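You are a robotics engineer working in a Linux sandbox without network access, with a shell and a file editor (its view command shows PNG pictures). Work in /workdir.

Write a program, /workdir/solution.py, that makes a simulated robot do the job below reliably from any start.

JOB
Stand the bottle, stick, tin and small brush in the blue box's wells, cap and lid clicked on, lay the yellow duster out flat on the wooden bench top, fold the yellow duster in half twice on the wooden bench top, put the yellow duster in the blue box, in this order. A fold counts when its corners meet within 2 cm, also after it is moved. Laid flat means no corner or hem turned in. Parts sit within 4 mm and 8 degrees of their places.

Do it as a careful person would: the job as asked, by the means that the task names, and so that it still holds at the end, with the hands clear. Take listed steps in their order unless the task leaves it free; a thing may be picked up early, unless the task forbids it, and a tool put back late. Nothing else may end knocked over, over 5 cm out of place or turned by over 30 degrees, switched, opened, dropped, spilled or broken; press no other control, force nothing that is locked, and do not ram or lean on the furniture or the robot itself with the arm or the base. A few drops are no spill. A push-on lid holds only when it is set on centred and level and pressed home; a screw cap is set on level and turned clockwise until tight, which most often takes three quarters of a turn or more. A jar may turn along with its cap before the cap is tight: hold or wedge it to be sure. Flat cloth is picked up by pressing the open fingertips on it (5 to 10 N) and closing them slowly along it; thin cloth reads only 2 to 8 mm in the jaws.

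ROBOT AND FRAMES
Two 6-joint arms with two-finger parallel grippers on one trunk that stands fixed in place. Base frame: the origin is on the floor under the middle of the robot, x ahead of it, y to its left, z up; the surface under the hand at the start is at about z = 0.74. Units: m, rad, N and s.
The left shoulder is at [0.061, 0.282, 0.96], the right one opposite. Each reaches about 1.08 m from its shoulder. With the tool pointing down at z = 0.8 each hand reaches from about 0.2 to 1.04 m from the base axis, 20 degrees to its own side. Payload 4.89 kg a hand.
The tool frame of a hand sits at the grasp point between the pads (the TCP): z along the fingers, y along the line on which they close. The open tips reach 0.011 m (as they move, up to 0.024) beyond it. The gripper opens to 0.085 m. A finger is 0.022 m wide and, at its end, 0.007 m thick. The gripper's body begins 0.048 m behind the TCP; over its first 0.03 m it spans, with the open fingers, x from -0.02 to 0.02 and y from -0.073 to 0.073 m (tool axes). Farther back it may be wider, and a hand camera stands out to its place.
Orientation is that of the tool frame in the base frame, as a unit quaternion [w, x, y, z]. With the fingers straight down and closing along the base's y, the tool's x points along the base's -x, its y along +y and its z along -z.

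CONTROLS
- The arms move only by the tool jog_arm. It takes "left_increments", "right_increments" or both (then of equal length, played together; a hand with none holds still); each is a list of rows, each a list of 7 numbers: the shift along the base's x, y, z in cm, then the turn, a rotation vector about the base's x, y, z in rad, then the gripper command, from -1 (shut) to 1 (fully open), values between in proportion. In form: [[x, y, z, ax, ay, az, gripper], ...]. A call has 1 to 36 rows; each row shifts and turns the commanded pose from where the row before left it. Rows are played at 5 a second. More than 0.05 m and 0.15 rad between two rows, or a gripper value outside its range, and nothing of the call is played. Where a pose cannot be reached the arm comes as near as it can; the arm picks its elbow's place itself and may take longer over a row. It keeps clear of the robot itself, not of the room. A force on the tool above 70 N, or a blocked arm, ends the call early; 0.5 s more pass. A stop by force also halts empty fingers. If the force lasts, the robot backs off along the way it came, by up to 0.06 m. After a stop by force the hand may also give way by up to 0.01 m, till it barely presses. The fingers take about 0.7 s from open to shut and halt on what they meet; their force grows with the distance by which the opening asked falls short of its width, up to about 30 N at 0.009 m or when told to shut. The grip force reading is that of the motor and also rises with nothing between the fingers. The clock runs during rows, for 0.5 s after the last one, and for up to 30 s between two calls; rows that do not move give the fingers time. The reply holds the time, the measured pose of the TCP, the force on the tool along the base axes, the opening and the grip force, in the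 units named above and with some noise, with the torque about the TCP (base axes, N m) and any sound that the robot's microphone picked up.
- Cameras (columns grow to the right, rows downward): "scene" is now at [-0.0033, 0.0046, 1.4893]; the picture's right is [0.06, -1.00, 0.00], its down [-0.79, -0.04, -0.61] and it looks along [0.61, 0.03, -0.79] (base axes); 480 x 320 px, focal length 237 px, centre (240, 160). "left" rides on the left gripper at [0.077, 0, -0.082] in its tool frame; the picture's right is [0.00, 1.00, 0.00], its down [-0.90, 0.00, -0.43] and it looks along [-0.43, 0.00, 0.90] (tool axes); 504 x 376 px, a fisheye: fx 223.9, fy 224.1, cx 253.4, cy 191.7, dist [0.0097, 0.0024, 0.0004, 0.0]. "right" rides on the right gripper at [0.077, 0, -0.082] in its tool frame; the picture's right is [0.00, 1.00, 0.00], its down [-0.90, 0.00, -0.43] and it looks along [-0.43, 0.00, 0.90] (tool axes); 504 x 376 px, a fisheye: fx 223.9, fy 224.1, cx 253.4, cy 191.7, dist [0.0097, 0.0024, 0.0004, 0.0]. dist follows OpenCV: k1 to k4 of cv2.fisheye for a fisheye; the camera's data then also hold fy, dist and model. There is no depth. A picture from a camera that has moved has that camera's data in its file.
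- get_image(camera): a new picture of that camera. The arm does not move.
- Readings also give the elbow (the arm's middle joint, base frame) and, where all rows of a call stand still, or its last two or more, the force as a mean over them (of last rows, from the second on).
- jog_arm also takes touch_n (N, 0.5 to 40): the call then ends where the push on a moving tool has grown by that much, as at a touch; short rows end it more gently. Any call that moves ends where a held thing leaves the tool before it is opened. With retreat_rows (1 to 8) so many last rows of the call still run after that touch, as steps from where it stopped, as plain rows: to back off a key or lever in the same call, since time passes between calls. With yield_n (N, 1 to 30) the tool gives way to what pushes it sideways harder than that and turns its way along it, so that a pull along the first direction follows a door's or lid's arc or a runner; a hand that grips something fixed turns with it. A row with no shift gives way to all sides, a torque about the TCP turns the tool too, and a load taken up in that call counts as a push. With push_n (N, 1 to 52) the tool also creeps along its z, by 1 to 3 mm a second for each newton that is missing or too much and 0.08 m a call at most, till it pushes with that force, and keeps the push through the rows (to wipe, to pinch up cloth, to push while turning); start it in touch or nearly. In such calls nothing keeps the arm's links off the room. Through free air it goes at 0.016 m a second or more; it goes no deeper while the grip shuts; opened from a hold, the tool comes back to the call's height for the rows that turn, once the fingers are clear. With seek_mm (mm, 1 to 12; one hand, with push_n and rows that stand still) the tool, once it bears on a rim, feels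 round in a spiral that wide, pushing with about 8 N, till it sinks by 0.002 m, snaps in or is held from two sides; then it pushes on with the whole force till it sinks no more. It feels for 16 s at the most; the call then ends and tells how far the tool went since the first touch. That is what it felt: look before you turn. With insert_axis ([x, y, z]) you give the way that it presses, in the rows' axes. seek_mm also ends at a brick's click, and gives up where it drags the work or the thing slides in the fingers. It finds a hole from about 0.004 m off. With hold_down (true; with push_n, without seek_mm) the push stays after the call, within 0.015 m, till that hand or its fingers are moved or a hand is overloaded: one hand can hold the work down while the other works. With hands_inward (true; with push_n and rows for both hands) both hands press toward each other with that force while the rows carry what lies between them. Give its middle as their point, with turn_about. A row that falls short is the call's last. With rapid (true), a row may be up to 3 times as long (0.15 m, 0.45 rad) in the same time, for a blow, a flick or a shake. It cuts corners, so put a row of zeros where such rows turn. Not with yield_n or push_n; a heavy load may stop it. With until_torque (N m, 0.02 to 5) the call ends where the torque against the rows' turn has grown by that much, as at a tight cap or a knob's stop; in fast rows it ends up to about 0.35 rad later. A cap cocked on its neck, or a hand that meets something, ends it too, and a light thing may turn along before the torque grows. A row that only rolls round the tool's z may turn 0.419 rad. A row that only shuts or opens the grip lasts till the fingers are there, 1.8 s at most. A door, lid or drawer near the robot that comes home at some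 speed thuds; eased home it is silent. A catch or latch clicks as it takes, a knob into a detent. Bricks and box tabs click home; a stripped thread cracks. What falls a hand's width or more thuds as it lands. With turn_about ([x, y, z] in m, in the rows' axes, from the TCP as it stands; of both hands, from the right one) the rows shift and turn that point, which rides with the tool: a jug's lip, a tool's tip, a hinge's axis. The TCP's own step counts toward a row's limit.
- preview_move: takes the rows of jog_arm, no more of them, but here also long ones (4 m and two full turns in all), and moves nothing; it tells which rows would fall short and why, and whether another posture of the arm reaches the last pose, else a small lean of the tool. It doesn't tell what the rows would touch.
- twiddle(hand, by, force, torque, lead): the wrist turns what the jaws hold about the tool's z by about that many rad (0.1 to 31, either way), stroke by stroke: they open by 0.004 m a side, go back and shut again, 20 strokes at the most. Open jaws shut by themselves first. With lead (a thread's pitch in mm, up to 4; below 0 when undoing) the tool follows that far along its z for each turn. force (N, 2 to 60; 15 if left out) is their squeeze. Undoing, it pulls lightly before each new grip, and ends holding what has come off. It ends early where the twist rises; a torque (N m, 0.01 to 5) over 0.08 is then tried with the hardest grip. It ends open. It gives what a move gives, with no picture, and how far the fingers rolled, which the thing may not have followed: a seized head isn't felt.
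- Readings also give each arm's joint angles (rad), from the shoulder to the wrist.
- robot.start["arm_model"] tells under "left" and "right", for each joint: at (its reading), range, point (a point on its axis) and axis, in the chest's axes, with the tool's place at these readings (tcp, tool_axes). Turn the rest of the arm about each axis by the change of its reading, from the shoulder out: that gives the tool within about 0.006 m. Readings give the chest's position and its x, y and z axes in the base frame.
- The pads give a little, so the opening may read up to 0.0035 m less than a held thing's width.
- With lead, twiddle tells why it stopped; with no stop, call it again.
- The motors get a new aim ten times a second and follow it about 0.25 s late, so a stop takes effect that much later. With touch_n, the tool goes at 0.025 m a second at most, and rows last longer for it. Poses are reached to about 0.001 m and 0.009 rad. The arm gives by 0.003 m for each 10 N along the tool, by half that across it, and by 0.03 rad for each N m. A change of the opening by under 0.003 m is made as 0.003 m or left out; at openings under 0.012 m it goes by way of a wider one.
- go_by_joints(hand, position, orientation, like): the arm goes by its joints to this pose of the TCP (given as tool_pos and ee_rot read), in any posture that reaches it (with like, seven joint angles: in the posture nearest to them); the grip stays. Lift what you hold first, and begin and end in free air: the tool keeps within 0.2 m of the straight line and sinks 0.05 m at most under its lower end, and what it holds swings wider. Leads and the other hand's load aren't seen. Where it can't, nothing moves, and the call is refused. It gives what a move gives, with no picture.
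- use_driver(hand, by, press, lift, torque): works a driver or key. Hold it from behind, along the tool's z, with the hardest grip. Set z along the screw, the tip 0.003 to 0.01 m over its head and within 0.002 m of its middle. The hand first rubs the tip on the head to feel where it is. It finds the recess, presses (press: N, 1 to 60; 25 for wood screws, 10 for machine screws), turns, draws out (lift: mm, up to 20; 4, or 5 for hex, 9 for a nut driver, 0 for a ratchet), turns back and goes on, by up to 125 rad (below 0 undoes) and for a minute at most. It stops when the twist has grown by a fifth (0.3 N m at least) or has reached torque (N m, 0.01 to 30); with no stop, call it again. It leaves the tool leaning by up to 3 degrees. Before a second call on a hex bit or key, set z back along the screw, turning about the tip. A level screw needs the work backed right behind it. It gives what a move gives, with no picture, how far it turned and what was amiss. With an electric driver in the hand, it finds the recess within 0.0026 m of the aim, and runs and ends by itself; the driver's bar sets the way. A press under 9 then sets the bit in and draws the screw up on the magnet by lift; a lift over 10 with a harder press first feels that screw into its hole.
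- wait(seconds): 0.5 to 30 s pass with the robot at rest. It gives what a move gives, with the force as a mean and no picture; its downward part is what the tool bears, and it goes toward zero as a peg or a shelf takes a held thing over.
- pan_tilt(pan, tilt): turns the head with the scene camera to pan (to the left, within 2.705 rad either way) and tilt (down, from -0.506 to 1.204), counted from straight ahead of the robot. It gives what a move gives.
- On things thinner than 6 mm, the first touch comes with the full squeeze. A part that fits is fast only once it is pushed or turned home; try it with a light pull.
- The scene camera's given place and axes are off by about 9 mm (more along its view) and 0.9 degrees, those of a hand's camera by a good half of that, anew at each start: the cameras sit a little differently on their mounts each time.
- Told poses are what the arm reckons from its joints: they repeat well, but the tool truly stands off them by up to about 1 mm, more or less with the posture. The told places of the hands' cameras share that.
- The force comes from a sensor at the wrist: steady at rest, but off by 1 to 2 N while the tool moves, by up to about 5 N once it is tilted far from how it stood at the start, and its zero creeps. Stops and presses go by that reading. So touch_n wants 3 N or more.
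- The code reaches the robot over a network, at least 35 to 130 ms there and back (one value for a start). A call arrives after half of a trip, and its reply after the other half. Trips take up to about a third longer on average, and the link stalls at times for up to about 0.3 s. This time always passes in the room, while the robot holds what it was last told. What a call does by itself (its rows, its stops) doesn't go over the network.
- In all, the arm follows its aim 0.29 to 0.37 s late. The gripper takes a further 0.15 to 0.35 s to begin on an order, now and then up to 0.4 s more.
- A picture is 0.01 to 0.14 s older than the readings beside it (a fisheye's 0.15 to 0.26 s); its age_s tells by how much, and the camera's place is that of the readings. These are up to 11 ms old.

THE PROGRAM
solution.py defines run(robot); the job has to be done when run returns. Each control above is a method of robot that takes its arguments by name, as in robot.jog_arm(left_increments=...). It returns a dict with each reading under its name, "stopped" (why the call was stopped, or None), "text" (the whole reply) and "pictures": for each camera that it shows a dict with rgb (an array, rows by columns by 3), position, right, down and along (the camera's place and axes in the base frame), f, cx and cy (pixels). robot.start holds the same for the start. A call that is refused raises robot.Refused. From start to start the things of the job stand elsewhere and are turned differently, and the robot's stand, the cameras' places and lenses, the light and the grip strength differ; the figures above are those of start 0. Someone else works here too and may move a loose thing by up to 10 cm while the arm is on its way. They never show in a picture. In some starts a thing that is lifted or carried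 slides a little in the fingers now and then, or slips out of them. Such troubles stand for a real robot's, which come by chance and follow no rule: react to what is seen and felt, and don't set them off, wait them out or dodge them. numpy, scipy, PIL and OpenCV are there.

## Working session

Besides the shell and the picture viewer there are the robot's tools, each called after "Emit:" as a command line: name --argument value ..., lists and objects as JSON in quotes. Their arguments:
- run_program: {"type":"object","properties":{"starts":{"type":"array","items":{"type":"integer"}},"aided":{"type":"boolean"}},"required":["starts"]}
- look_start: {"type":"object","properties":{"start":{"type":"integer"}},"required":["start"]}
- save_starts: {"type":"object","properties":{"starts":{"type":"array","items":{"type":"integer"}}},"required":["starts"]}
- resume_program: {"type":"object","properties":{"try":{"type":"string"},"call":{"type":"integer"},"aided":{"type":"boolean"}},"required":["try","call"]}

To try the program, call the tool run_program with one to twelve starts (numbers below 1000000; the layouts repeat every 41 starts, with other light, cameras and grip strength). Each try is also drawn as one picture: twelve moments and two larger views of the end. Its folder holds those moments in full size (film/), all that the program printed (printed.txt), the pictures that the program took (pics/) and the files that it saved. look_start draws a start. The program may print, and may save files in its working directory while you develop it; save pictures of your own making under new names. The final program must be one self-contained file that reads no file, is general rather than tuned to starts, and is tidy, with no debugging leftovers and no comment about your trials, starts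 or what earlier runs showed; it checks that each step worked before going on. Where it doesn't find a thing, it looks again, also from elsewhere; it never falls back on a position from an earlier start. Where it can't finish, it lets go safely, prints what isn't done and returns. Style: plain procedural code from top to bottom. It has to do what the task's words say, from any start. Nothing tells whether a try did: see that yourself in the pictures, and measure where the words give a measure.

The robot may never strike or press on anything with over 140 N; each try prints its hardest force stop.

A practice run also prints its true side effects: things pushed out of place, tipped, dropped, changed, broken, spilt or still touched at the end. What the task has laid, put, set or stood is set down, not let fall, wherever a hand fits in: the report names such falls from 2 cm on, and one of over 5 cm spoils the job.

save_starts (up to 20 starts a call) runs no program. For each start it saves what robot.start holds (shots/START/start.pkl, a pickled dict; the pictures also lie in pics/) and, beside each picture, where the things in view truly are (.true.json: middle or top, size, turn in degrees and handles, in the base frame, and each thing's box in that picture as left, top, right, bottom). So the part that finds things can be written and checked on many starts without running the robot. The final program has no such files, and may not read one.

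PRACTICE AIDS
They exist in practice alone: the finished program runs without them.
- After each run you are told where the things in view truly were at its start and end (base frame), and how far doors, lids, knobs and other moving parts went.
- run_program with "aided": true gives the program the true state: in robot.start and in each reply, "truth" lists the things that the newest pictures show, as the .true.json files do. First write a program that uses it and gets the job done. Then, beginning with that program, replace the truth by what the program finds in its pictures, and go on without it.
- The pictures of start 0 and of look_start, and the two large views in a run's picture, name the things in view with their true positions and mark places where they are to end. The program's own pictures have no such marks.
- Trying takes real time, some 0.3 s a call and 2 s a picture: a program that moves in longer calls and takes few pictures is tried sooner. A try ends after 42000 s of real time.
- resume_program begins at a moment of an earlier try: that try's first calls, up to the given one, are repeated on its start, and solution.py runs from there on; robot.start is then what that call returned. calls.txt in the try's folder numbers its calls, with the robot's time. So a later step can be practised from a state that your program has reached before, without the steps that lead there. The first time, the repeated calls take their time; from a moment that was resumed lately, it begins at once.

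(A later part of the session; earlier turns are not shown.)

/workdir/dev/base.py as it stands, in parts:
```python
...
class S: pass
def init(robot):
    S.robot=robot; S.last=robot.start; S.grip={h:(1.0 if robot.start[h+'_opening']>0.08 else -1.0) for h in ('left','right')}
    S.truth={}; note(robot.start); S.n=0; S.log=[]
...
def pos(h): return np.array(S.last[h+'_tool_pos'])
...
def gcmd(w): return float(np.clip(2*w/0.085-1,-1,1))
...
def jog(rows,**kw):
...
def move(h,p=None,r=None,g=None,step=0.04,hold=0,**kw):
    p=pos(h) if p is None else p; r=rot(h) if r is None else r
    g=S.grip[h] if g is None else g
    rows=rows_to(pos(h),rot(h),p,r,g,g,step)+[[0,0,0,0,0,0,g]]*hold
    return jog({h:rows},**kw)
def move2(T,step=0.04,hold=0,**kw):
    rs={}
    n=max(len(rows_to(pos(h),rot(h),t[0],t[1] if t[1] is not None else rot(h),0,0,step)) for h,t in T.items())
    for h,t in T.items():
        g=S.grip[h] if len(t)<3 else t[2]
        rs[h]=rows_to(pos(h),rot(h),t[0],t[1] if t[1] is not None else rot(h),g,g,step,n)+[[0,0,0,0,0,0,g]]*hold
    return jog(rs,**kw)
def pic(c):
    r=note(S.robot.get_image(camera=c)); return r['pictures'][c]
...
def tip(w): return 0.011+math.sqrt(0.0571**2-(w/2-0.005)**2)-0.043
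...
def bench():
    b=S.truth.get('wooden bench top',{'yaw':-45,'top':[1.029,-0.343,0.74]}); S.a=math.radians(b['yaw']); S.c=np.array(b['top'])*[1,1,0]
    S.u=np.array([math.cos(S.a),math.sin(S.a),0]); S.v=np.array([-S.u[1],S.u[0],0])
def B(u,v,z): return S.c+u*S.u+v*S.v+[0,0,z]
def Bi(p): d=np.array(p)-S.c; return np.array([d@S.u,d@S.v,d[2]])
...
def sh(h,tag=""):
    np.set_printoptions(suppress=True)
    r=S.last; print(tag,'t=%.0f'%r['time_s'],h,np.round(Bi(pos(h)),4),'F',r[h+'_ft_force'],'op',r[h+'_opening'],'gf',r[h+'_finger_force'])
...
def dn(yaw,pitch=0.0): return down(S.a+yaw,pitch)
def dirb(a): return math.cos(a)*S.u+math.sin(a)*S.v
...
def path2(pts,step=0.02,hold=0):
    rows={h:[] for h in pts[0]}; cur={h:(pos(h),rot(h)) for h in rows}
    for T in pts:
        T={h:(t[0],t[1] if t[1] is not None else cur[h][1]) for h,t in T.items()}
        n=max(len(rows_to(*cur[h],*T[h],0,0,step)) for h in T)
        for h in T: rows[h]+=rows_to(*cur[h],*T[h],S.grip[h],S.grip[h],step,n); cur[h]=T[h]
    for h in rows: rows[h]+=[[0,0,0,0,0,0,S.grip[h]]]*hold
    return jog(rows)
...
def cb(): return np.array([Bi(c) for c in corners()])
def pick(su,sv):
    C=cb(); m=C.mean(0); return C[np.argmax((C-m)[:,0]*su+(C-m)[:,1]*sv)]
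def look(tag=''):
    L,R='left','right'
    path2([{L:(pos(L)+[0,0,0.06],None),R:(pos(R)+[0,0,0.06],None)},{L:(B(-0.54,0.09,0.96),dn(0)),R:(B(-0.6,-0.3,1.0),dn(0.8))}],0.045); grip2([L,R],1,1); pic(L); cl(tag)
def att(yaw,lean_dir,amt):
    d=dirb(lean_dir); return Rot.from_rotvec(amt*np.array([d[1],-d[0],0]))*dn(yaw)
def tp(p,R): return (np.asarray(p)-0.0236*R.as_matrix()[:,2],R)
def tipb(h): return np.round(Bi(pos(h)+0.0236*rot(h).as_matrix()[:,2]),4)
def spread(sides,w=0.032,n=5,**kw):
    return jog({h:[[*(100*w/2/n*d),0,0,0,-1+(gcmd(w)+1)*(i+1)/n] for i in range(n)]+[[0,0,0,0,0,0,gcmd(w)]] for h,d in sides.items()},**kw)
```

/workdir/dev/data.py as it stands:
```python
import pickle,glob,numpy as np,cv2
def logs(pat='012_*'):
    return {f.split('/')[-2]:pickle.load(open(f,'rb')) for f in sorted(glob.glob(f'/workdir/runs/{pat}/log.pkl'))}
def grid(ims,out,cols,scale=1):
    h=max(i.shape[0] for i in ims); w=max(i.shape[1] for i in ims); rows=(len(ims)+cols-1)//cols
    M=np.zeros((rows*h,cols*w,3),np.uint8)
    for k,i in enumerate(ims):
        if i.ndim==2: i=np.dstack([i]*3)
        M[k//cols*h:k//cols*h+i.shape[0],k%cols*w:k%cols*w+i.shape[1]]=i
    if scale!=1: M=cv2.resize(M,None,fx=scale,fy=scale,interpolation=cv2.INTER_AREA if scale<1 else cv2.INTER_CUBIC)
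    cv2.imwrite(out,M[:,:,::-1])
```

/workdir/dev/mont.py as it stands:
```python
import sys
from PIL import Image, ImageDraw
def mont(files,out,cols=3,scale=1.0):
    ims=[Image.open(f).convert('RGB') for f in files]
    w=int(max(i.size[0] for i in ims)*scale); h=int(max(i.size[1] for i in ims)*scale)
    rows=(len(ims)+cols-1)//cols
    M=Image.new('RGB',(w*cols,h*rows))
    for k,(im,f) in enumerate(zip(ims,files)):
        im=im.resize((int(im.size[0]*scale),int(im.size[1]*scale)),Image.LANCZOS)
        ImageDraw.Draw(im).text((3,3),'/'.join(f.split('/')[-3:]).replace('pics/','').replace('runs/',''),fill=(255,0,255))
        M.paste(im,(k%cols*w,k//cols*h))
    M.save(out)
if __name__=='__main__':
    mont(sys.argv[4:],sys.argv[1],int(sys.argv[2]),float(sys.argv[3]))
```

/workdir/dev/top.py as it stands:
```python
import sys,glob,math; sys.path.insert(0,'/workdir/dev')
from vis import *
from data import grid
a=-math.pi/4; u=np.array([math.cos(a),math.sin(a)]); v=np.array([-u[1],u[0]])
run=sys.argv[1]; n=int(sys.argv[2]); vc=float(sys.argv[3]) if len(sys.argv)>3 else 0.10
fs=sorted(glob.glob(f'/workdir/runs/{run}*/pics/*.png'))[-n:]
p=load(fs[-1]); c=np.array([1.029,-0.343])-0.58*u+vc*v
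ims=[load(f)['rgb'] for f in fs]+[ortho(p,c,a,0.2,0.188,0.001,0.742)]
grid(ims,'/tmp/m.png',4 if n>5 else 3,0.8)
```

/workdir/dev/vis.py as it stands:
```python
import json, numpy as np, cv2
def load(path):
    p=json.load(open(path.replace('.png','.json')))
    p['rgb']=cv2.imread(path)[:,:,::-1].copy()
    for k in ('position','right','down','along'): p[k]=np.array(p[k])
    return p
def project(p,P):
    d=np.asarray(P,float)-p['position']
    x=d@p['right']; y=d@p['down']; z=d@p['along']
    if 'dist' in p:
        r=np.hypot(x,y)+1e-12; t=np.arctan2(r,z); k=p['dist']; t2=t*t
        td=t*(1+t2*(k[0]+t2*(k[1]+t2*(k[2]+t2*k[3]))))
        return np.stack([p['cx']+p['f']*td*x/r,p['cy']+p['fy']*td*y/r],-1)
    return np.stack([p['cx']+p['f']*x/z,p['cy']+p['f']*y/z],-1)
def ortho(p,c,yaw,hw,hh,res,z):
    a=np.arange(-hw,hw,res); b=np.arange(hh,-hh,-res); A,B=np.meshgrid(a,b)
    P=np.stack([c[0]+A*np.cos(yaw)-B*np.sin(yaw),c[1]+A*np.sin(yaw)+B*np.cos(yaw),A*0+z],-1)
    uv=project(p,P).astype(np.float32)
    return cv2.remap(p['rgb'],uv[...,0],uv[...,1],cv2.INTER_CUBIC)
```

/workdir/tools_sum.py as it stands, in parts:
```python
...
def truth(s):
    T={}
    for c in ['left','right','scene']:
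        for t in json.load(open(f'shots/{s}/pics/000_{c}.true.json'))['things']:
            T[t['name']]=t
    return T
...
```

View /tmp/m.png

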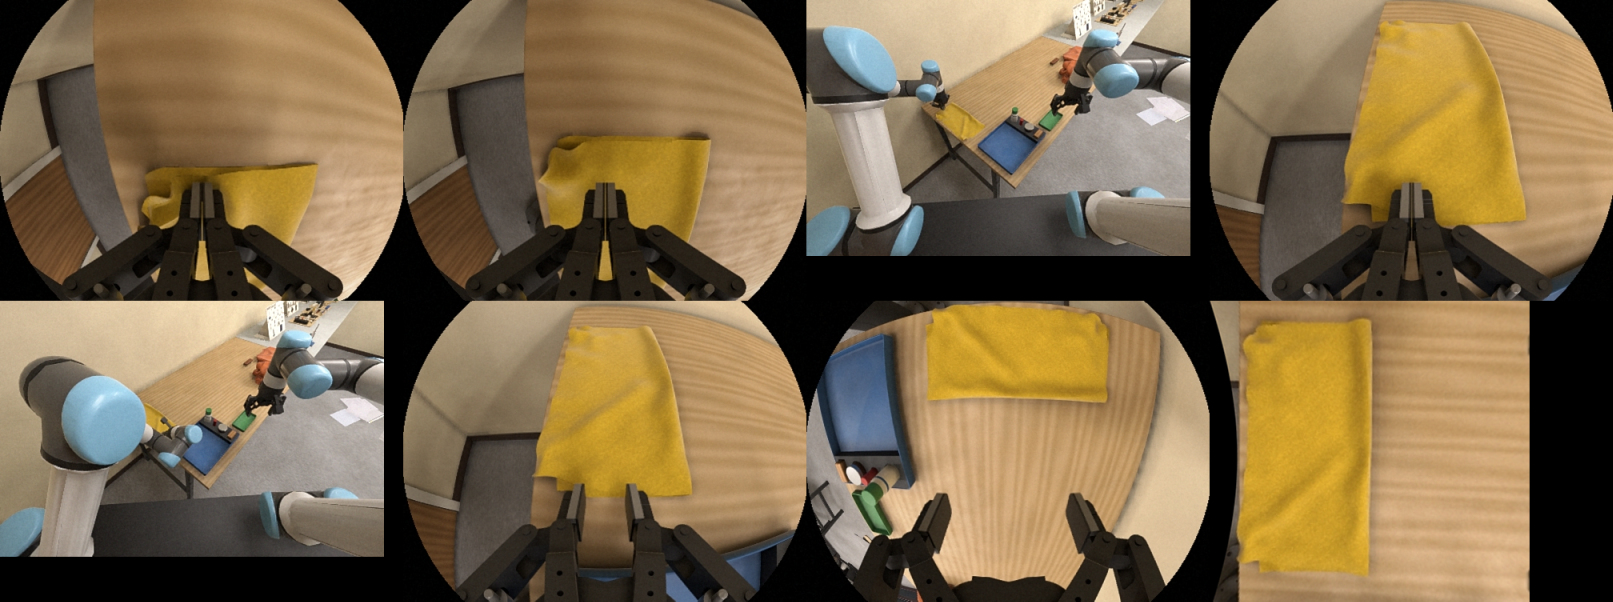

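```bash
cd /workdir && cat >> dev/base.py <<'E'
def nip(h,c,yaw,w,force=7,dw=0.005,drift=0.0,R=None):
    """c centre of the open jaws; drift: fraction of the half closure that the hand moves along dirb(yaw+90)"""
    g=gcmd(w); R=dn(yaw) if R is None else R
    move(h,np.r_[c[:2],0.80],R,g); move(h,np.r_[c[:2],0.74+tip(w)+0.010],R,g)
    jog({h:[[0,0,-0.4,0,0,0,g]]*5},touch_n=4)
    n=max(1,round((w-0.014)/dw)); ws=list(np.linspace(w,0.014,n+1))+[0.0]; d=100*drift*dirb(yaw+math.pi/2)/2
    rows=[[0,0,0,0,0,0,g]]*3+[[*(d*(a-b)),0,0,0,gcmd(b)] for a,b in zip(ws,ws[1:])]+[[0,0,0,0,0,0,-1]]*4
    jog({h:rows},push_n=force); return S.last[h+'_opening'],S.last[h+'_finger_force']
def unnip(h,yaw,w,force=4,drift=0.0):
    ws=[0.0]+list(np.linspace(0.014,w,max(2,round((w-0.014)/0.006)+1))); d=-100*drift*dirb(yaw+math.pi/2)/2
    jog({h:[[0,0,0,0,0,0,-1]]*2+[[*(d*(b-a)),0,0,0,gcmd(b)] for a,b in zip(ws,ws[1:])]+[[0,0,0,0,0,0,gcmd(w)]]*2},push_n=force)
def cs(tag=''):
    d=S.truth['yellow duster']; print(tag,' | '.join('%.0f %.0f %.0f'%tuple(1000*(Bi(c)-[0,0,0.74])) for c in d['own_corners']),'open',d['lies_open'])
E
cat > dev/c9.py <<'E'

def run(robot):
    init(robot); pic('scene'); bench(); cs('start')
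    L,R='left','right'
    move2({R:(B(-0.45,-0.40,1.0),dn(0.8)),L:(B(-0.65,0.2,0.9),dn(1.571))})
    for v,w,F,dw in [(0.243,0.045,7,0.005),(-0.022,0.03,10,0.004),(0.243,0.03,7,0.004),(-0.022,0.045,10,0.005),(0.243,0.06,7,0.005),(-0.022,0.045,5,0.005)]:
        yaw=1.571
        r=nip(L,B(-0.67,v,0.74),yaw,w,F,dw); p=pos(L)
        move(L,p+[0,0,0.06],step=0.02,hold=1); pic(L); print('v',v,'w',w,'F',F,'->',r,S.last['left_opening']); cs('  up')
        move(L,p+[0,0,0.001],step=0.02); unnip(L,yaw,w+0.006); move(L,p+[0,0,0.04]); pic(L); cs('  down')
E
cat dev/base.py dev/c9.py > solution.py
```

```text
(no output)
```

Emit:
resume_program --try "runs/017_start13" --call 214 --aided true

```text
start 13: the program ran to its end; ended at 433 s after 62 calls; force stops 0; side effects: none; picture: runs/019_start13/film.png
truly, at the start (base frame, m): cleaner bottle middle [0.48, 0.116, 0.79], turned -97.0 degrees; filler stick middle [0.649, -0.08, 0.769], turned 32.0 degrees; wax tin middle [0.769, 0.101, 0.759], turned 51.0 degrees; seam brush middle [0.683, -0.026, 0.757], turned 1.0 degrees; bottle cap middle [0.552, 0.162, 0.753], turned -112.0 degrees; tin lid middle [0.771, -0.266, 0.745], turned -127.0 degrees; yellow duster middle [0.631, 0.104, 0.757], its own corners [[0.654, 0.16, 0.75], [0.726, 0.146, 0.744], [0.559, 0.045, 0.741], [0.534, 0.107, 0.741]], 26% lying open; wooden bench top top [1.029, -0.343, 0.74], turned -45.0 degrees; blue box top [0.436, -0.082, 0.744], turned -45.0 degrees; green tray middle [0.601, -0.361, 0.752], turned -45.0 degrees; care kit box middle [0.463, -0.11, 0.756], turned -45.0 degrees
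truly, at the end (base frame, m): cleaner bottle middle [0.601, -0.133, 0.804], turned -7.0 degrees; filler stick middle [0.564, -0.169, 0.783], turned 123.0 degrees; wax tin middle [0.526, -0.208, 0.773], turned 52.0 degrees; seam brush middle [0.483, -0.251, 0.771], turned -45.0 degrees; bottle cap middle [0.601, -0.133, 0.846], turned -24.0 degrees; tin lid middle [0.526, -0.208, 0.79], turned -32.0 degrees; yellow duster middle [0.637, 0.198, 0.743], its own corners [[0.478, 0.18, 0.728], [0.721, 0.323, 0.742], [0.732, 0.336, 0.742], [0.474, 0.163, 0.742]], 48% lying open; wooden bench top top [1.029, -0.343, 0.74], turned -45.0 degrees; blue box top [0.436, -0.082, 0.744], turned -45.0 degrees; care kit box middle [0.463, -0.11, 0.756], turned -45.0 degrees; green tray middle [0.601, -0.361, 0.752], turned -45.0 degrees
start -750 -29 7 | -721 248 4 | -712 265 7 | -720 -47 11 open 0.5
v 0.243 w 0.045 F 7 -> (0.0021, 43.9) 0.0021
  up -755 -27 6 | -672 249 21 | -716 265 5 | -720 -45 11 open 0.47
  down -754 -28 6 | -720 252 7 | -717 266 6 | -720 -45 11 open 0.5
v -0.022 w 0.03 F 10 -> (0.001, 44.2) 0.0007
  up -723 -56 13 | -723 233 3 | -713 260 5 | -721 -46 16 open 0.45
  down -757 -46 0 | -723 233 2 | -711 260 6 | -745 -45 4 open 0.48
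v 0.243 w 0.03 F 7 -> (0.001, 44.6) 0.001
  up -769 -21 -13 | -702 240 52 | -712 262 7 | -745 -46 4 open 0.47
  down -769 -22 -13 | -700 249 2 | -706 264 6 | -745 -46 4 open 0.5
v -0.022 w 0.045 F 10 -> (0.0021, 43.1) 0.0018
  up -746 -40 7 | -702 244 5 | -706 263 6 | -738 -46 9 open 0.43
  down -761 -28 -11 | -702 244 4 | -706 263 6 | -750 -44 4 open 0.49
v 0.243 w 0.06 F 7 -> (0.0024, 43.9) 0.0024
  up -771 -8 -12 | -680 243 47 | -682 265 55 | -751 -30 3 open 0.44
  down -771 -8 -13 | -688 252 2 | -687 274 1 | -751 -30 3 open 0.49
v -0.022 w 0.045 F 5 -> (0.0021, 43.7) 0.0021
  up -745 -28 9 | -689 253 2 | -690 270 2 | -740 -34 11 open 0.44
  down -759 -20 -12 | -689 253 2 | -690 270 2 | -750 -35 2 open 0.48
```

```bash
cd /workdir; python3 dev/mont.py /tmp/m.png 4 0.8 $(ls runs/019_start13/pics/*left.png | tail -12)
```

```text
(no output)
```

View /tmp/m.png

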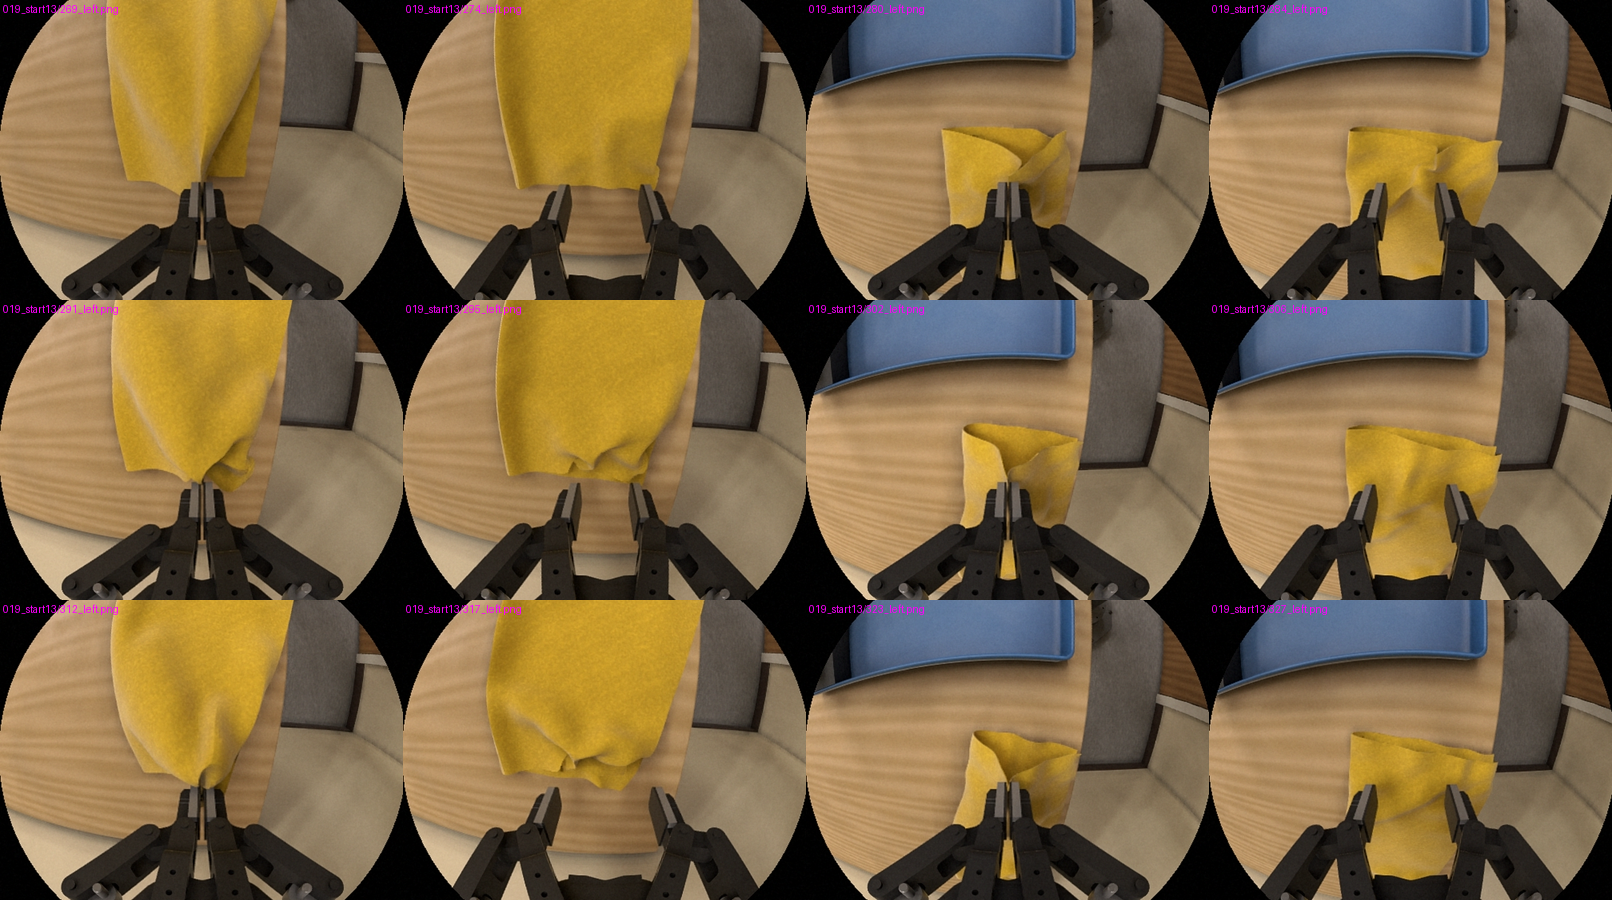

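```bash
cd /workdir
cat > dev/c10.py <<'E'

def run(robot):
    init(robot); pic('scene'); bench(); cs('start')
    L,R='left','right'
    move2({R:(B(-0.45,-0.40,1.0),dn(0.8)),L:(B(-0.65,0.2,0.9),dn(0))})
    for u,v,yaw,w,F,dr in [(-0.66,0.247,0,0.05,7,-1),(-0.66,-0.032,0,0.05,10,1),(-0.655,0.245,1.571,0.08,7,0),(-0.665,-0.03,1.571,0.045,25,0),(-0.585,0.235,1.571,0.05,7,1),(-0.69,-0.038,0,0.04,7,1)]:
        r=nip(L,B(u,v,0.74),yaw,w,F,0.005,dr); p=pos(L)
        move(L,p+[0,0,0.06],step=0.02,hold=1); pic(L); print(u,v,yaw,'w',w,'F',F,'->',r,S.last['left_opening']); cs('  up')
        move(L,p+[0,0,0.001],step=0.02); unnip(L,yaw,min(w+0.004,0.085),4,dr); move(L,pos(L)+[0,0,0.04]); pic(L); cs('  down')
E
cat dev/base.py dev/c10.py > solution.py
```

```text
(no output)
```

Emit:
resume_program --try "runs/017_start13" --call 214 --aided true

```text
start 13: the program ran to its end; ended at 436 s after 62 calls; force stops 0; side effects: none; picture: runs/020_start13/film.png
truly, at the start (base frame, m): cleaner bottle middle [0.48, 0.116, 0.79], turned -97.0 degrees; filler stick middle [0.649, -0.08, 0.769], turned 32.0 degrees; wax tin middle [0.769, 0.101, 0.759], turned 51.0 degrees; seam brush middle [0.683, -0.026, 0.757], turned 1.0 degrees; bottle cap middle [0.552, 0.162, 0.753], turned -112.0 degrees; tin lid middle [0.771, -0.266, 0.745], turned -127.0 degrees; yellow duster middle [0.631, 0.104, 0.757], its own corners [[0.654, 0.16, 0.75], [0.726, 0.146, 0.744], [0.559, 0.045, 0.741], [0.534, 0.107, 0.741]], 26% lying open; wooden bench top top [1.029, -0.343, 0.74], turned -45.0 degrees; blue box top [0.436, -0.082, 0.744], turned -45.0 degrees; green tray middle [0.601, -0.361, 0.752], turned -45.0 degrees; care kit box middle [0.463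, -0.11, 0.756], turned -45.0 degrees
truly, at the end (base frame, m): cleaner bottle middle [0.601, -0.133, 0.804], turned -7.0 degrees; filler stick middle [0.564, -0.169, 0.783], turned 123.0 degrees; wax tin middle [0.526, -0.208, 0.773], turned 52.0 degrees; seam brush middle [0.483, -0.251, 0.771], turned -45.0 degrees; bottle cap middle [0.601, -0.133, 0.846], turned -24.0 degrees; tin lid middle [0.526, -0.208, 0.79], turned -32.0 degrees; yellow duster middle [0.648, 0.2, 0.745], its own corners [[0.486, 0.15, 0.745], [0.703, 0.345, 0.741], [0.723, 0.343, 0.742], [0.541, 0.12, 0.741]], 47% lying open; wooden bench top top [1.029, -0.343, 0.74], turned -45.0 degrees; blue box top [0.436, -0.082, 0.744], turned -45.0 degrees; care kit box middle [0.463, -0.11, 0.756], turned -45.0 degrees; green tray middle [0.601, -0.361, 0.752], turned -45.0 degrees
start -750 -29 7 | -721 248 4 | -712 265 7 | -720 -47 11 open 0.5
-0.66 0.247 0 w 0.05 F 7 -> (0.0056, 9.3) 0.0032
  up -750 -22 9 | -710 239 64 | -699 250 67 | -721 -37 11 open 0.44
  down -750 -23 8 | -716 260 1 | -710 273 1 | -721 -37 11 open 0.48
-0.66 -0.032 0 w 0.05 F 10 -> (0.0021, 44.1) 0.0021
  up -725 -34 56 | -728 251 1 | -720 259 1 | -687 -26 69 open 0.44
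  down -732 -42 1 | -728 250 1 | -720 257 1 | -704 -51 7 open 0.47
-0.655 0.245 1.571 w 0.08 F 7 -> (0.0095, 41.3) 0.0091
  up -744 -24 8 | -658 252 21 | -655 261 29 | -709 -34 11 open 0.38
  down -744 -25 8 | -715 254 1 | -678 268 1 | -709 -34 11 open 0.46
-0.665 -0.03 1.571 w 0.045 F 25 -> (0.0077, 7.9) 0.0024
  up -695 -35 4 | -716 253 1 | -689 264 1 | -667 -23 14 open 0.4
  down -733 -32 10 | -715 252 1 | -689 264 1 | -672 -21 0 open 0.45
-0.585 0.235 1.571 w 0.05 F 7 -> (0.0021, 44.0) 0.0021
  up -733 -33 10 | -716 253 1 | -690 264 1 | -672 -21 1 open 0.43
  down -733 -32 10 | -717 256 1 | -698 269 3 | -672 -21 1 open 0.46
-0.69 -0.038 0 w 0.04 F 7 -> (0.0, 35.3) 0.0
  up -732 -36 5 | -717 256 1 | -701 269 2 | -672 -18 0 open 0.47
  down -733 -35 5 | -717 256 1 | -701 269 2 | -672 -18 1 open 0.47
```

```bash
cd /workdir; python3 dev/mont.py /tmp/m.png 4 0.8 $(ls runs/020_start13/pics/*left.png | tail -12)
```

```text
(no output)
```

View /tmp/m.png

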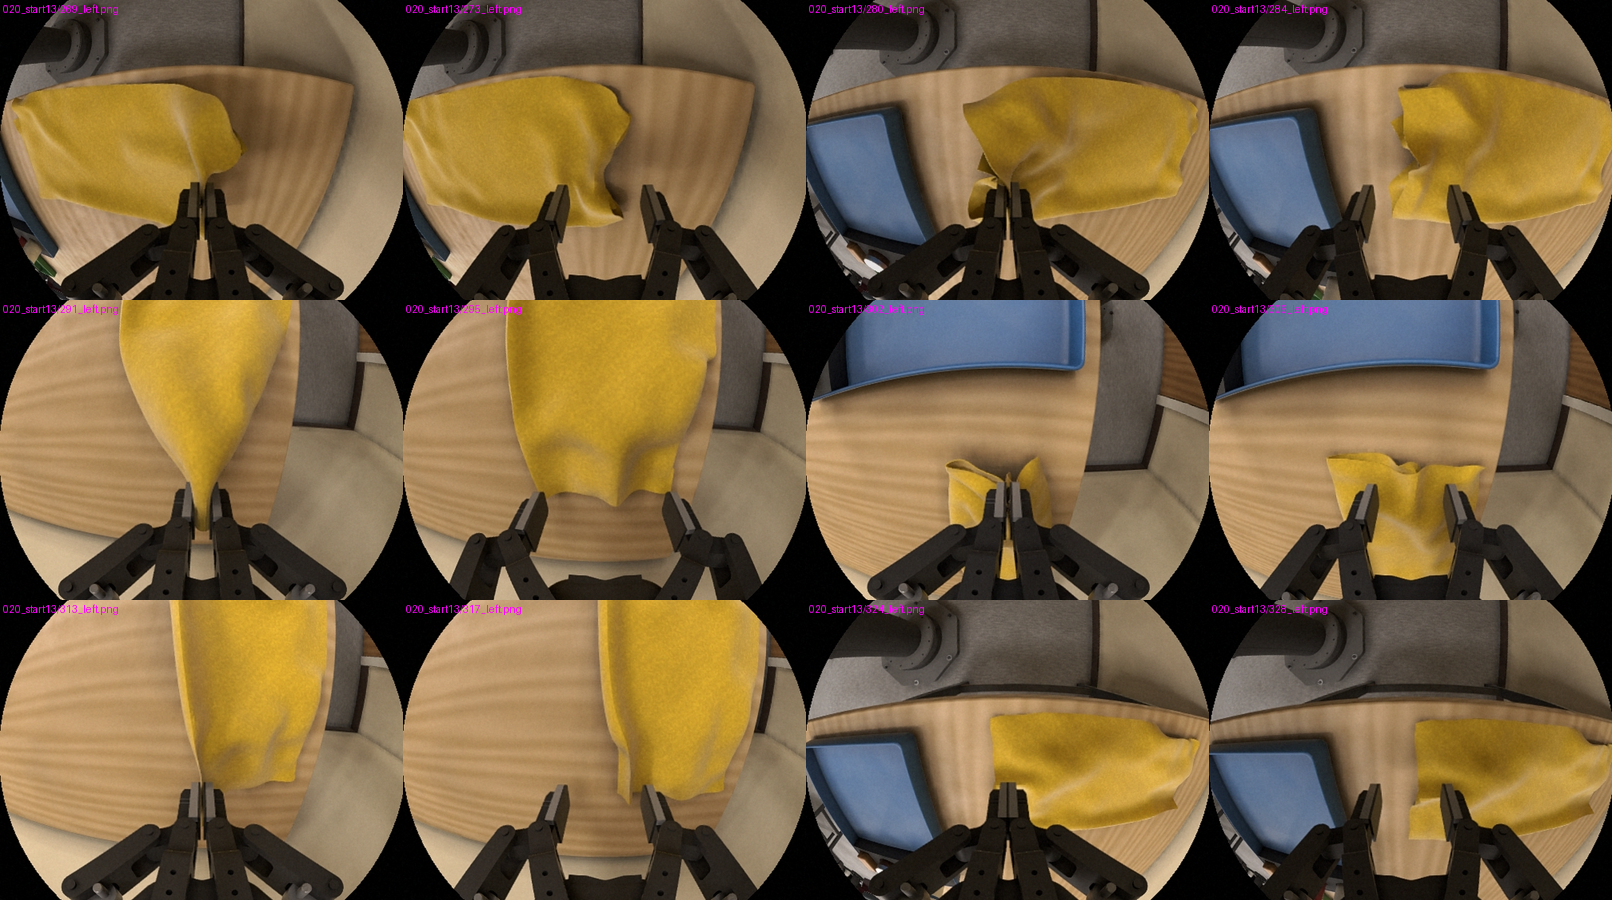

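```bash
cd /workdir
cat > dev/c11.py <<'E'

def run(robot):
    init(robot); pic('scene'); bench(); cs('start')
    L,R='left','right'
    g=gcmd(0.05)
    move(L,B(-0.66,0.215,0.80),dn(0),g); move(L,B(-0.66,0.215,0.74+tip(0.05)+0.01))
    jog({L:[[0,0,-0.4,0,0,0,g]]*5},touch_n=4)
    d=-100*S.u*0.046/8
    jog({L:[[0,0,0,0,0,0,g]]*2+[[d[0],d[1],0,0,0,0,g]]*8},push_n=4)
    move(L,B(-0.62,0.2,0.86)); pic(L); cs('shifted')
    a=pick(1,1); b=pick(1,-1); na=pick(-1,1); nb=pick(-1,-1)
    e=(na-nb); e[2]=0; e/=np.linalg.norm(e); f=np.array([e[1],-e[0],0]); y=math.atan2(f[1],f[0]); print('yaw',y)
    E=e[0]*S.u+e[1]*S.v; F=f[0]*S.u+f[1]*S.v
    move(R,B(-0.55,-0.05,0.95),dn(0.0))
    w=0.036
    print(nip(L,B(*(a-0.008*f-0.012*e)),y,w,7,0.0045,-1), nip(R,B(*(b-0.011*f+0.018*e)),y,w,7,0.0045,1)); pic(L); cs('pinched')
    path2([{h:(pos(h)+[0,0,0.03]-0.012*F,None) for h in (L,R)}],0.015,hold=2)
    W0=np.linalg.norm((pos(L)-pos(R))[:2])
    r=jog({L:[[*(0.15*E),0,0,0,-1]]*14,R:[[*(-0.15*E),0,0,0,-1]]*14},touch_n=3.5); sh(L); sh(R)
    s={L:tipb(L),R:tipb(R)}; W=np.linalg.norm((s[L]-s[R])[:2]); print('W',W0,W,r['stopped']); W-=0.002
    m=(na+nb)/2+0.027*f
    g={L:(m+e*W/2)[:2],R:(m-e*W/2)[:2]}
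    pts=[]
    for k,z,l in [(0.17,0.08,0.35),(0.5,0.11,0.7),(0.8,0.07,1.0),(0.95,0.035,1.1),(1.0,0.016,1.1)]:
        pts.append({h:tp(B(*(s[h][:2]+(g[h]-s[h][:2])*k),0.74+z),att(y,y,l)) for h in s})
    path2(pts,0.025,hold=1); pic('scene'); cs('folded'); print(tipb(L),tipb(R),g); sh(L); sh(R)
    spread({L:E,R:-E},0.04,3); pic(L); cs('open')
    path2([{h:(pos(h)-0.045*F+[0,0,0.004],None) for h in s}],0.015); pic(L); cs('out')
    look('fold1')
E
cat dev/base.py dev/c11.py > solution.py
```

```text
(no output)
```

Emit:
resume_program --try "runs/016_start13" --call 195 --aided true

```text
start 13: the program ran to its end; ended at 337 s after 28 calls; force stops 0; side effects: none; picture: runs/021_start13/film.png
truly, at the start (base frame, m): cleaner bottle middle [0.48, 0.116, 0.79], turned -97.0 degrees; filler stick middle [0.649, -0.08, 0.769], turned 32.0 degrees; wax tin middle [0.769, 0.101, 0.759], turned 51.0 degrees; seam brush middle [0.683, -0.026, 0.757], turned 1.0 degrees; bottle cap middle [0.552, 0.162, 0.753], turned -112.0 degrees; tin lid middle [0.771, -0.266, 0.745], turned -127.0 degrees; yellow duster middle [0.631, 0.104, 0.757], its own corners [[0.654, 0.16, 0.75], [0.726, 0.146, 0.744], [0.559, 0.045, 0.741], [0.534, 0.107, 0.741]], 26% lying open; wooden bench top top [1.029, -0.343, 0.74], turned -45.0 degrees; blue box top [0.436, -0.082, 0.744], turned -45.0 degrees; green tray middle [0.601, -0.361, 0.752], turned -45.0 degrees; care kit box middle [0.463, -0.11, 0.756], turned -45.0 degrees
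truly, at the end (base frame, m): cleaner bottle middle [0.601, -0.133, 0.804], turned -7.0 degrees; filler stick middle [0.564, -0.169, 0.783], turned 123.0 degrees; wax tin middle [0.526, -0.208, 0.773], turned 52.0 degrees; seam brush middle [0.483, -0.251, 0.771], turned -45.0 degrees; bottle cap middle [0.601, -0.133, 0.846], turned -24.0 degrees; tin lid middle [0.526, -0.208, 0.79], turned -32.0 degrees; yellow duster middle [0.615, 0.225, 0.744], its own corners [[0.477, 0.156, 0.775], [0.686, 0.328, 0.76], [0.658, 0.385, 0.732], [0.481, 0.141, 0.758]], 45% lying open; wooden bench top top [1.029, -0.343, 0.74], turned -45.0 degrees; care kit box middle [0.463, -0.11, 0.756], turned -45.0 degrees
start -421 -48 4 | -429 234 9 | -721 265 7 | -725 -39 19 open 0.95
shifted -436 -27 5 | -474 259 9 | -769 257 2 | -734 -45 18 open 0.96
yaw 0.11629529572242234
(0.0021, 42.9) (0.0028, 6.1)
pinched -436 9 5 | -472 231 1 | -766 257 3 | -730 -47 18 open 0.9
 t=327 left [-0.49    0.2315  0.7953] F [-1.9, -1.7, -0.1] op 0.0021 gf 43.9
 t=327 right [-0.4624  0.0033  0.7934] F [2.7, 1.7, 0.0] op 0.0028 gf 6.9
W 0.22386053694208816 0.22955317466765737 stopped in row 5 (right hand): the force on the tool changed by as much as was asked; the commanded pose now lies on the row's line, as far along as the tool got
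folded -709 -4 32 | -735 223 22 | -781 247 3 | -729 -45 19 open 0.43
[-0.738   0.2216  0.7579] [-0.7128 -0.0041  0.7582] {'left': array([-0.73803876,  0.22220698]), 'right': array([-0.71163501, -0.00380915])}
 t=331 left [-0.7589  0.2191  0.7685] F [1.6, -0.4, 5.7] op 0.0021 gf 44.1
 t=331 right [-0.7338 -0.0066  0.7687] F [2.2, 3.7, 10.7] op 0.0028 gf 7.3
open -712 -36 37 | -719 235 20 | -779 252 0 | -733 -48 15 open 0.45
out -743 -37 35 | -717 232 20 | -777 252 -8 | -730 -45 18 open 0.45
fold1 -0.743 -0.037 0.775 | -0.717 0.232 0.760 | -0.777 0.252 0.732 | -0.730 -0.045 0.758 open 0.45 top 0.777
```

```bash
cd /workdir; tail -1 runs/021*/calls.txt; python3 dev/top.py 021 7
```

```text
223 337.3 s get_image
```

View /tmp/m.png

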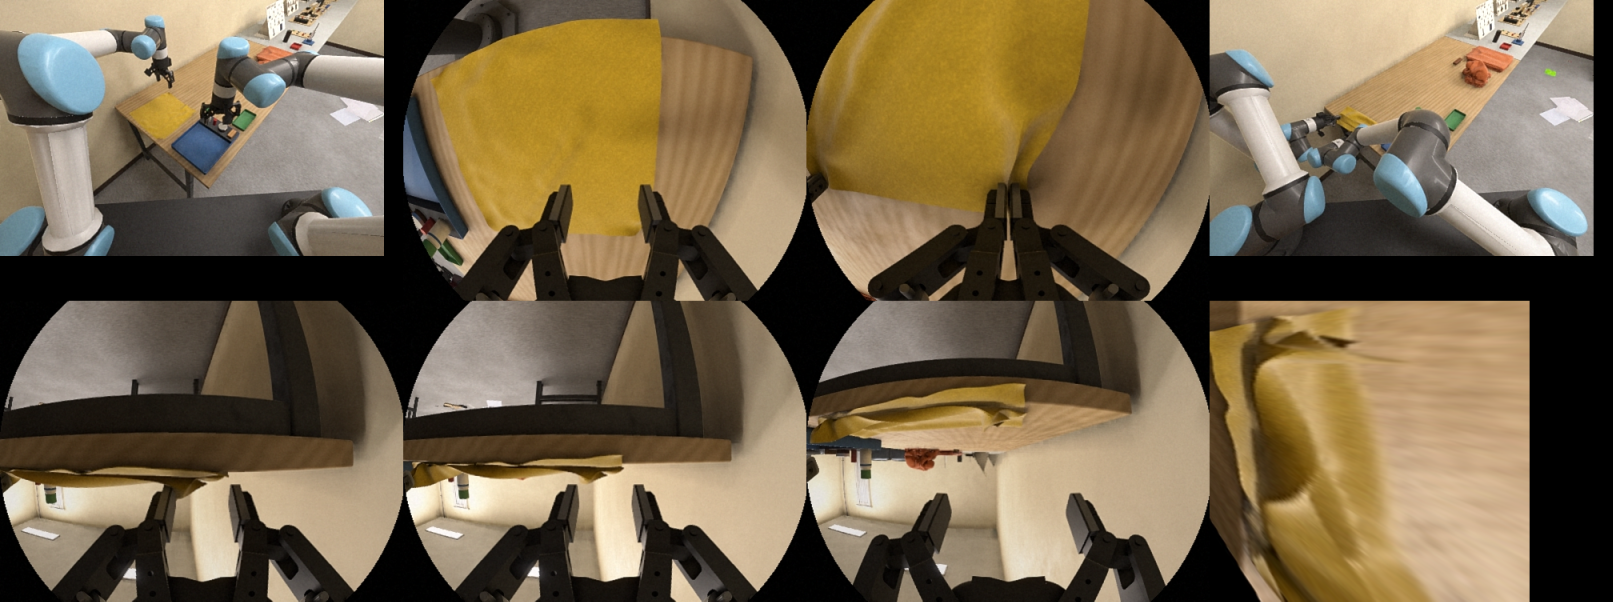

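```bash
cd /workdir
cat >> dev/base.py <<'E'
def slide(h,p,d,yaw=0,w=0.05,F=4):
    g=gcmd(w)
    move(h,np.r_[p[:2],0.80],dn(yaw),g); move(h,np.r_[p[:2],0.74+tip(w)+0.014])
    jog({h:[[0,0,-0.4,0,0,0,g]]*6},touch_n=4)
    n=max(2,math.ceil(np.linalg.norm(d)/0.007)); d=100*np.array(d)/n
    jog({h:[[0,0,0,0,0,0,g]]*2+[[d[0],d[1],0,0,0,0,g]]*n},push_n=F); move(h,pos(h)+[0,0,0.05])
E
cat > dev/c12.py <<'E'

def run(robot):
    init(robot); pic('scene'); bench(); cs('start')
    L,R='left','right'; Y={L:-1.571,R:1.571}
    slide(L,B(-0.655,0.115,0.74),-0.044*S.u,0,0.08); pic(L); cs('shifted')
    na=pick(-1,1); nb=pick(-1,-1); V={L:na[1]-0.016,R:nb[1]+0.016}; W=V[L]-V[R]
    S.grip={L:gcmd(0.045),R:gcmd(0.045)}
    path2([{h:tp(B(-0.74,V[h],0.90),att(Y[h]*0.8,0,0.4)) for h in V},{h:tp(B(-0.80,V[h],0.80),att(Y[h],0,1.13)) for h in V},{h:tp(B(-0.79,V[h],0.741),att(Y[h],0,1.13)) for h in V}],0.04,hold=1); pic(L); pic(R)
    path2([{h:tp(B(-0.744,V[h],0.741),att(Y[h],0,1.13)) for h in V}],0.015,hold=1); print(tipb(L),tipb(R))
    jog({h:[[0,0,0,0,0,0,gcmd(0.015)],[0,0,0,0,0,0,-1],[0,0,0,0,0,0,-1]] for h in V}); pic(L); sh(L); sh(R); cs('clamped')
    y=0.15; e=np.array([-math.sin(y),math.cos(y),0]); f=np.array([e[1],-e[0],0]); o=np.array([-0.74,0.085,0])
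    def P(s,z,l,y=y,e=e,f=f): return {h:tp(B(*(o+s*f+k*W/2*e+[0,0,z])),att(Y[h]+y,y,l)) for h,k in((L,1),(R,-1))}
    path2([{h:tp(B(-0.70,V[h],0.86),att(Y[h],0,0.6)) for h in V},P(0.05,1.0,0.2),P(-0.06,1.07,0.0)],0.035,hold=2); pic('scene'); cs('hang')
    path2([P(-0.06,0.88,0),P(0.0,0.82,0),P(0.22,0.80,0),P(0.265,0.795,0)],0.025,hold=1); pic('scene'); pic(L); pic(R); cs('laid'); sh(L); sh(R)
    na=pick(-1,1); nb=pick(-1,-1); m=(na+nb)/2; m[2]=0; e=na-nb; e[2]=0; e/=np.linalg.norm(e); f=np.array([e[1],-e[0],0]); y=math.atan2(f[1],f[0]); o=m
    C=cb(); d=np.mean([np.linalg.norm(tipb(h)-pick(1,k))  for h,k in((L,1),(R,-1))]); print('depth',d,'yaw',y)
    d=math.sqrt(d*d-0.016**2)
    path2([P(s,z,l,y,e,f) for s,z,l in[(0.24,0.83,0.2),(0.16,0.85,0.5),(0.07,0.81,0.8),(d+0.01,0.77,0.95),(d,0.752,0.95)]],0.025,hold=1); pic(L); cs('folded'); sh(L); sh(R)
    F=f[0]*S.u+f[1]*S.v
    jog({h:[[0,0,0.4,0,0,0,gcmd(0.018)]]+[[0,0,0,0,0,0,gcmd(0.018)]]*2+[[*(-1.0*F+[0,0,0.2]),0,0,0,gcmd(0.018)]]*5 for h in V}); pic(L); cs('out')
    look('fold1')
E
cat dev/base.py dev/c12.py > solution.py; tail -4 runs/021*/calls.txt
```

```text
220 334.4 s get_image
221 335.5 s jog_arm
222 337.2 s jog_arm
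223 337.3 s get_image
```

Emit:
resume_program --try "runs/016_start13" --call 195 --aided true

```text
start 13: the program ran to its end; ended at 337 s after 26 calls; force stops 0; side effects: none; picture: runs/022_start13/film.png
truly, at the start (base frame, m): cleaner bottle middle [0.48, 0.116, 0.79], turned -97.0 degrees; filler stick middle [0.649, -0.08, 0.769], turned 32.0 degrees; wax tin middle [0.769, 0.101, 0.759], turned 51.0 degrees; seam brush middle [0.683, -0.026, 0.757], turned 1.0 degrees; bottle cap middle [0.552, 0.162, 0.753], turned -112.0 degrees; tin lid middle [0.771, -0.266, 0.745], turned -127.0 degrees; yellow duster middle [0.631, 0.104, 0.757], its own corners [[0.654, 0.16, 0.75], [0.726, 0.146, 0.744], [0.559, 0.045, 0.741], [0.534, 0.107, 0.741]], 26% lying open; wooden bench top top [1.029, -0.343, 0.74], turned -45.0 degrees; blue box top [0.436, -0.082, 0.744], turned -45.0 degrees; green tray middle [0.601, -0.361, 0.752], turned -45.0 degrees; care kit box middle [0.463, -0.11, 0.756], turned -45.0 degrees
truly, at the end (base frame, m): cleaner bottle middle [0.601, -0.133, 0.804], turned -7.0 degrees; filler stick middle [0.564, -0.169, 0.783], turned 123.0 degrees; wax tin middle [0.526, -0.208, 0.773], turned 52.0 degrees; seam brush middle [0.483, -0.251, 0.771], turned -45.0 degrees; bottle cap middle [0.601, -0.133, 0.846], turned -24.0 degrees; tin lid middle [0.526, -0.208, 0.79], turned -32.0 degrees; yellow duster middle [0.665, 0.166, 0.74], its own corners [[0.665, -0.05, 0.744], [0.863, 0.156, 0.748], [0.676, 0.385, 0.739], [0.454, 0.177, 0.741]], 95% lying open; wooden bench top top [1.029, -0.343, 0.74], turned -45.0 degrees; blue box top [0.436, -0.082, 0.744], turned -45.0 degrees; care kit box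 middle [0.463, -0.11, 0.756], turned -45.0 degrees; green tray middle [0.601, -0.361, 0.752], turned -45.0 degrees
start -421 -48 4 | -429 234 9 | -721 265 7 | -725 -39 19 open 0.95
shifted -465 -50 4 | -470 235 8 | -764 265 -1 | -774 -39 1 open 0.95
[-0.7792  0.2489  0.8226] [-0.782  -0.0235  0.8188]
 t=315 left [-0.7983  0.2484  0.8366] F [1.6, 1.5, 2.6] op 0.0 gf 34.8
 t=315 right [-0.8013 -0.0231  0.8324] F [1.1, 2.7, 2.1] op 0.0 gf 32.1
clamped -465 -50 4 | -470 235 8 | -764 265 -1 | -774 -39 1 open 0.95
hang -465 -50 4 | -470 235 8 | -764 265 -1 | -774 -39 1 open 0.95
laid -465 -50 4 | -470 235 8 | -764 265 -1 | -774 -39 1 open 0.95
 t=324 left [-0.498   0.2589  0.8181] F [-0.3, 0.3, 0.1] op 0.0 gf 34.5
 t=324 right [-0.4562 -0.0103  0.8193] F [0.0, -0.5, 0.2] op 0.0 gf 32.5
depth 0.062355420624004294 yaw -0.032546642618122436
folded -465 -50 4 | -470 235 8 | -764 265 -2 | -774 -39 1 open 0.95
 t=329 left [-0.724   0.2488  0.7664] F [1.9, 1.5, 2.8] op 0.0 gf 35.1
 t=329 right [-0.7335 -0.024   0.7651] F [1.3, 1.9, 2.3] op 0.0 gf 32.4
out -465 -50 4 | -470 235 8 | -764 265 -1 | -774 -39 1 open 0.95
fold1 -0.465 -0.050 0.744 | -0.470 0.235 0.748 | -0.764 0.265 0.739 | -0.774 -0.039 0.741 open 0.95 top 0.752
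```

```bash
cd /workdir; tail -1 runs/022*/calls.txt; python3 dev/top.py 022 11
```

```text
221 337.1 s get_image
```

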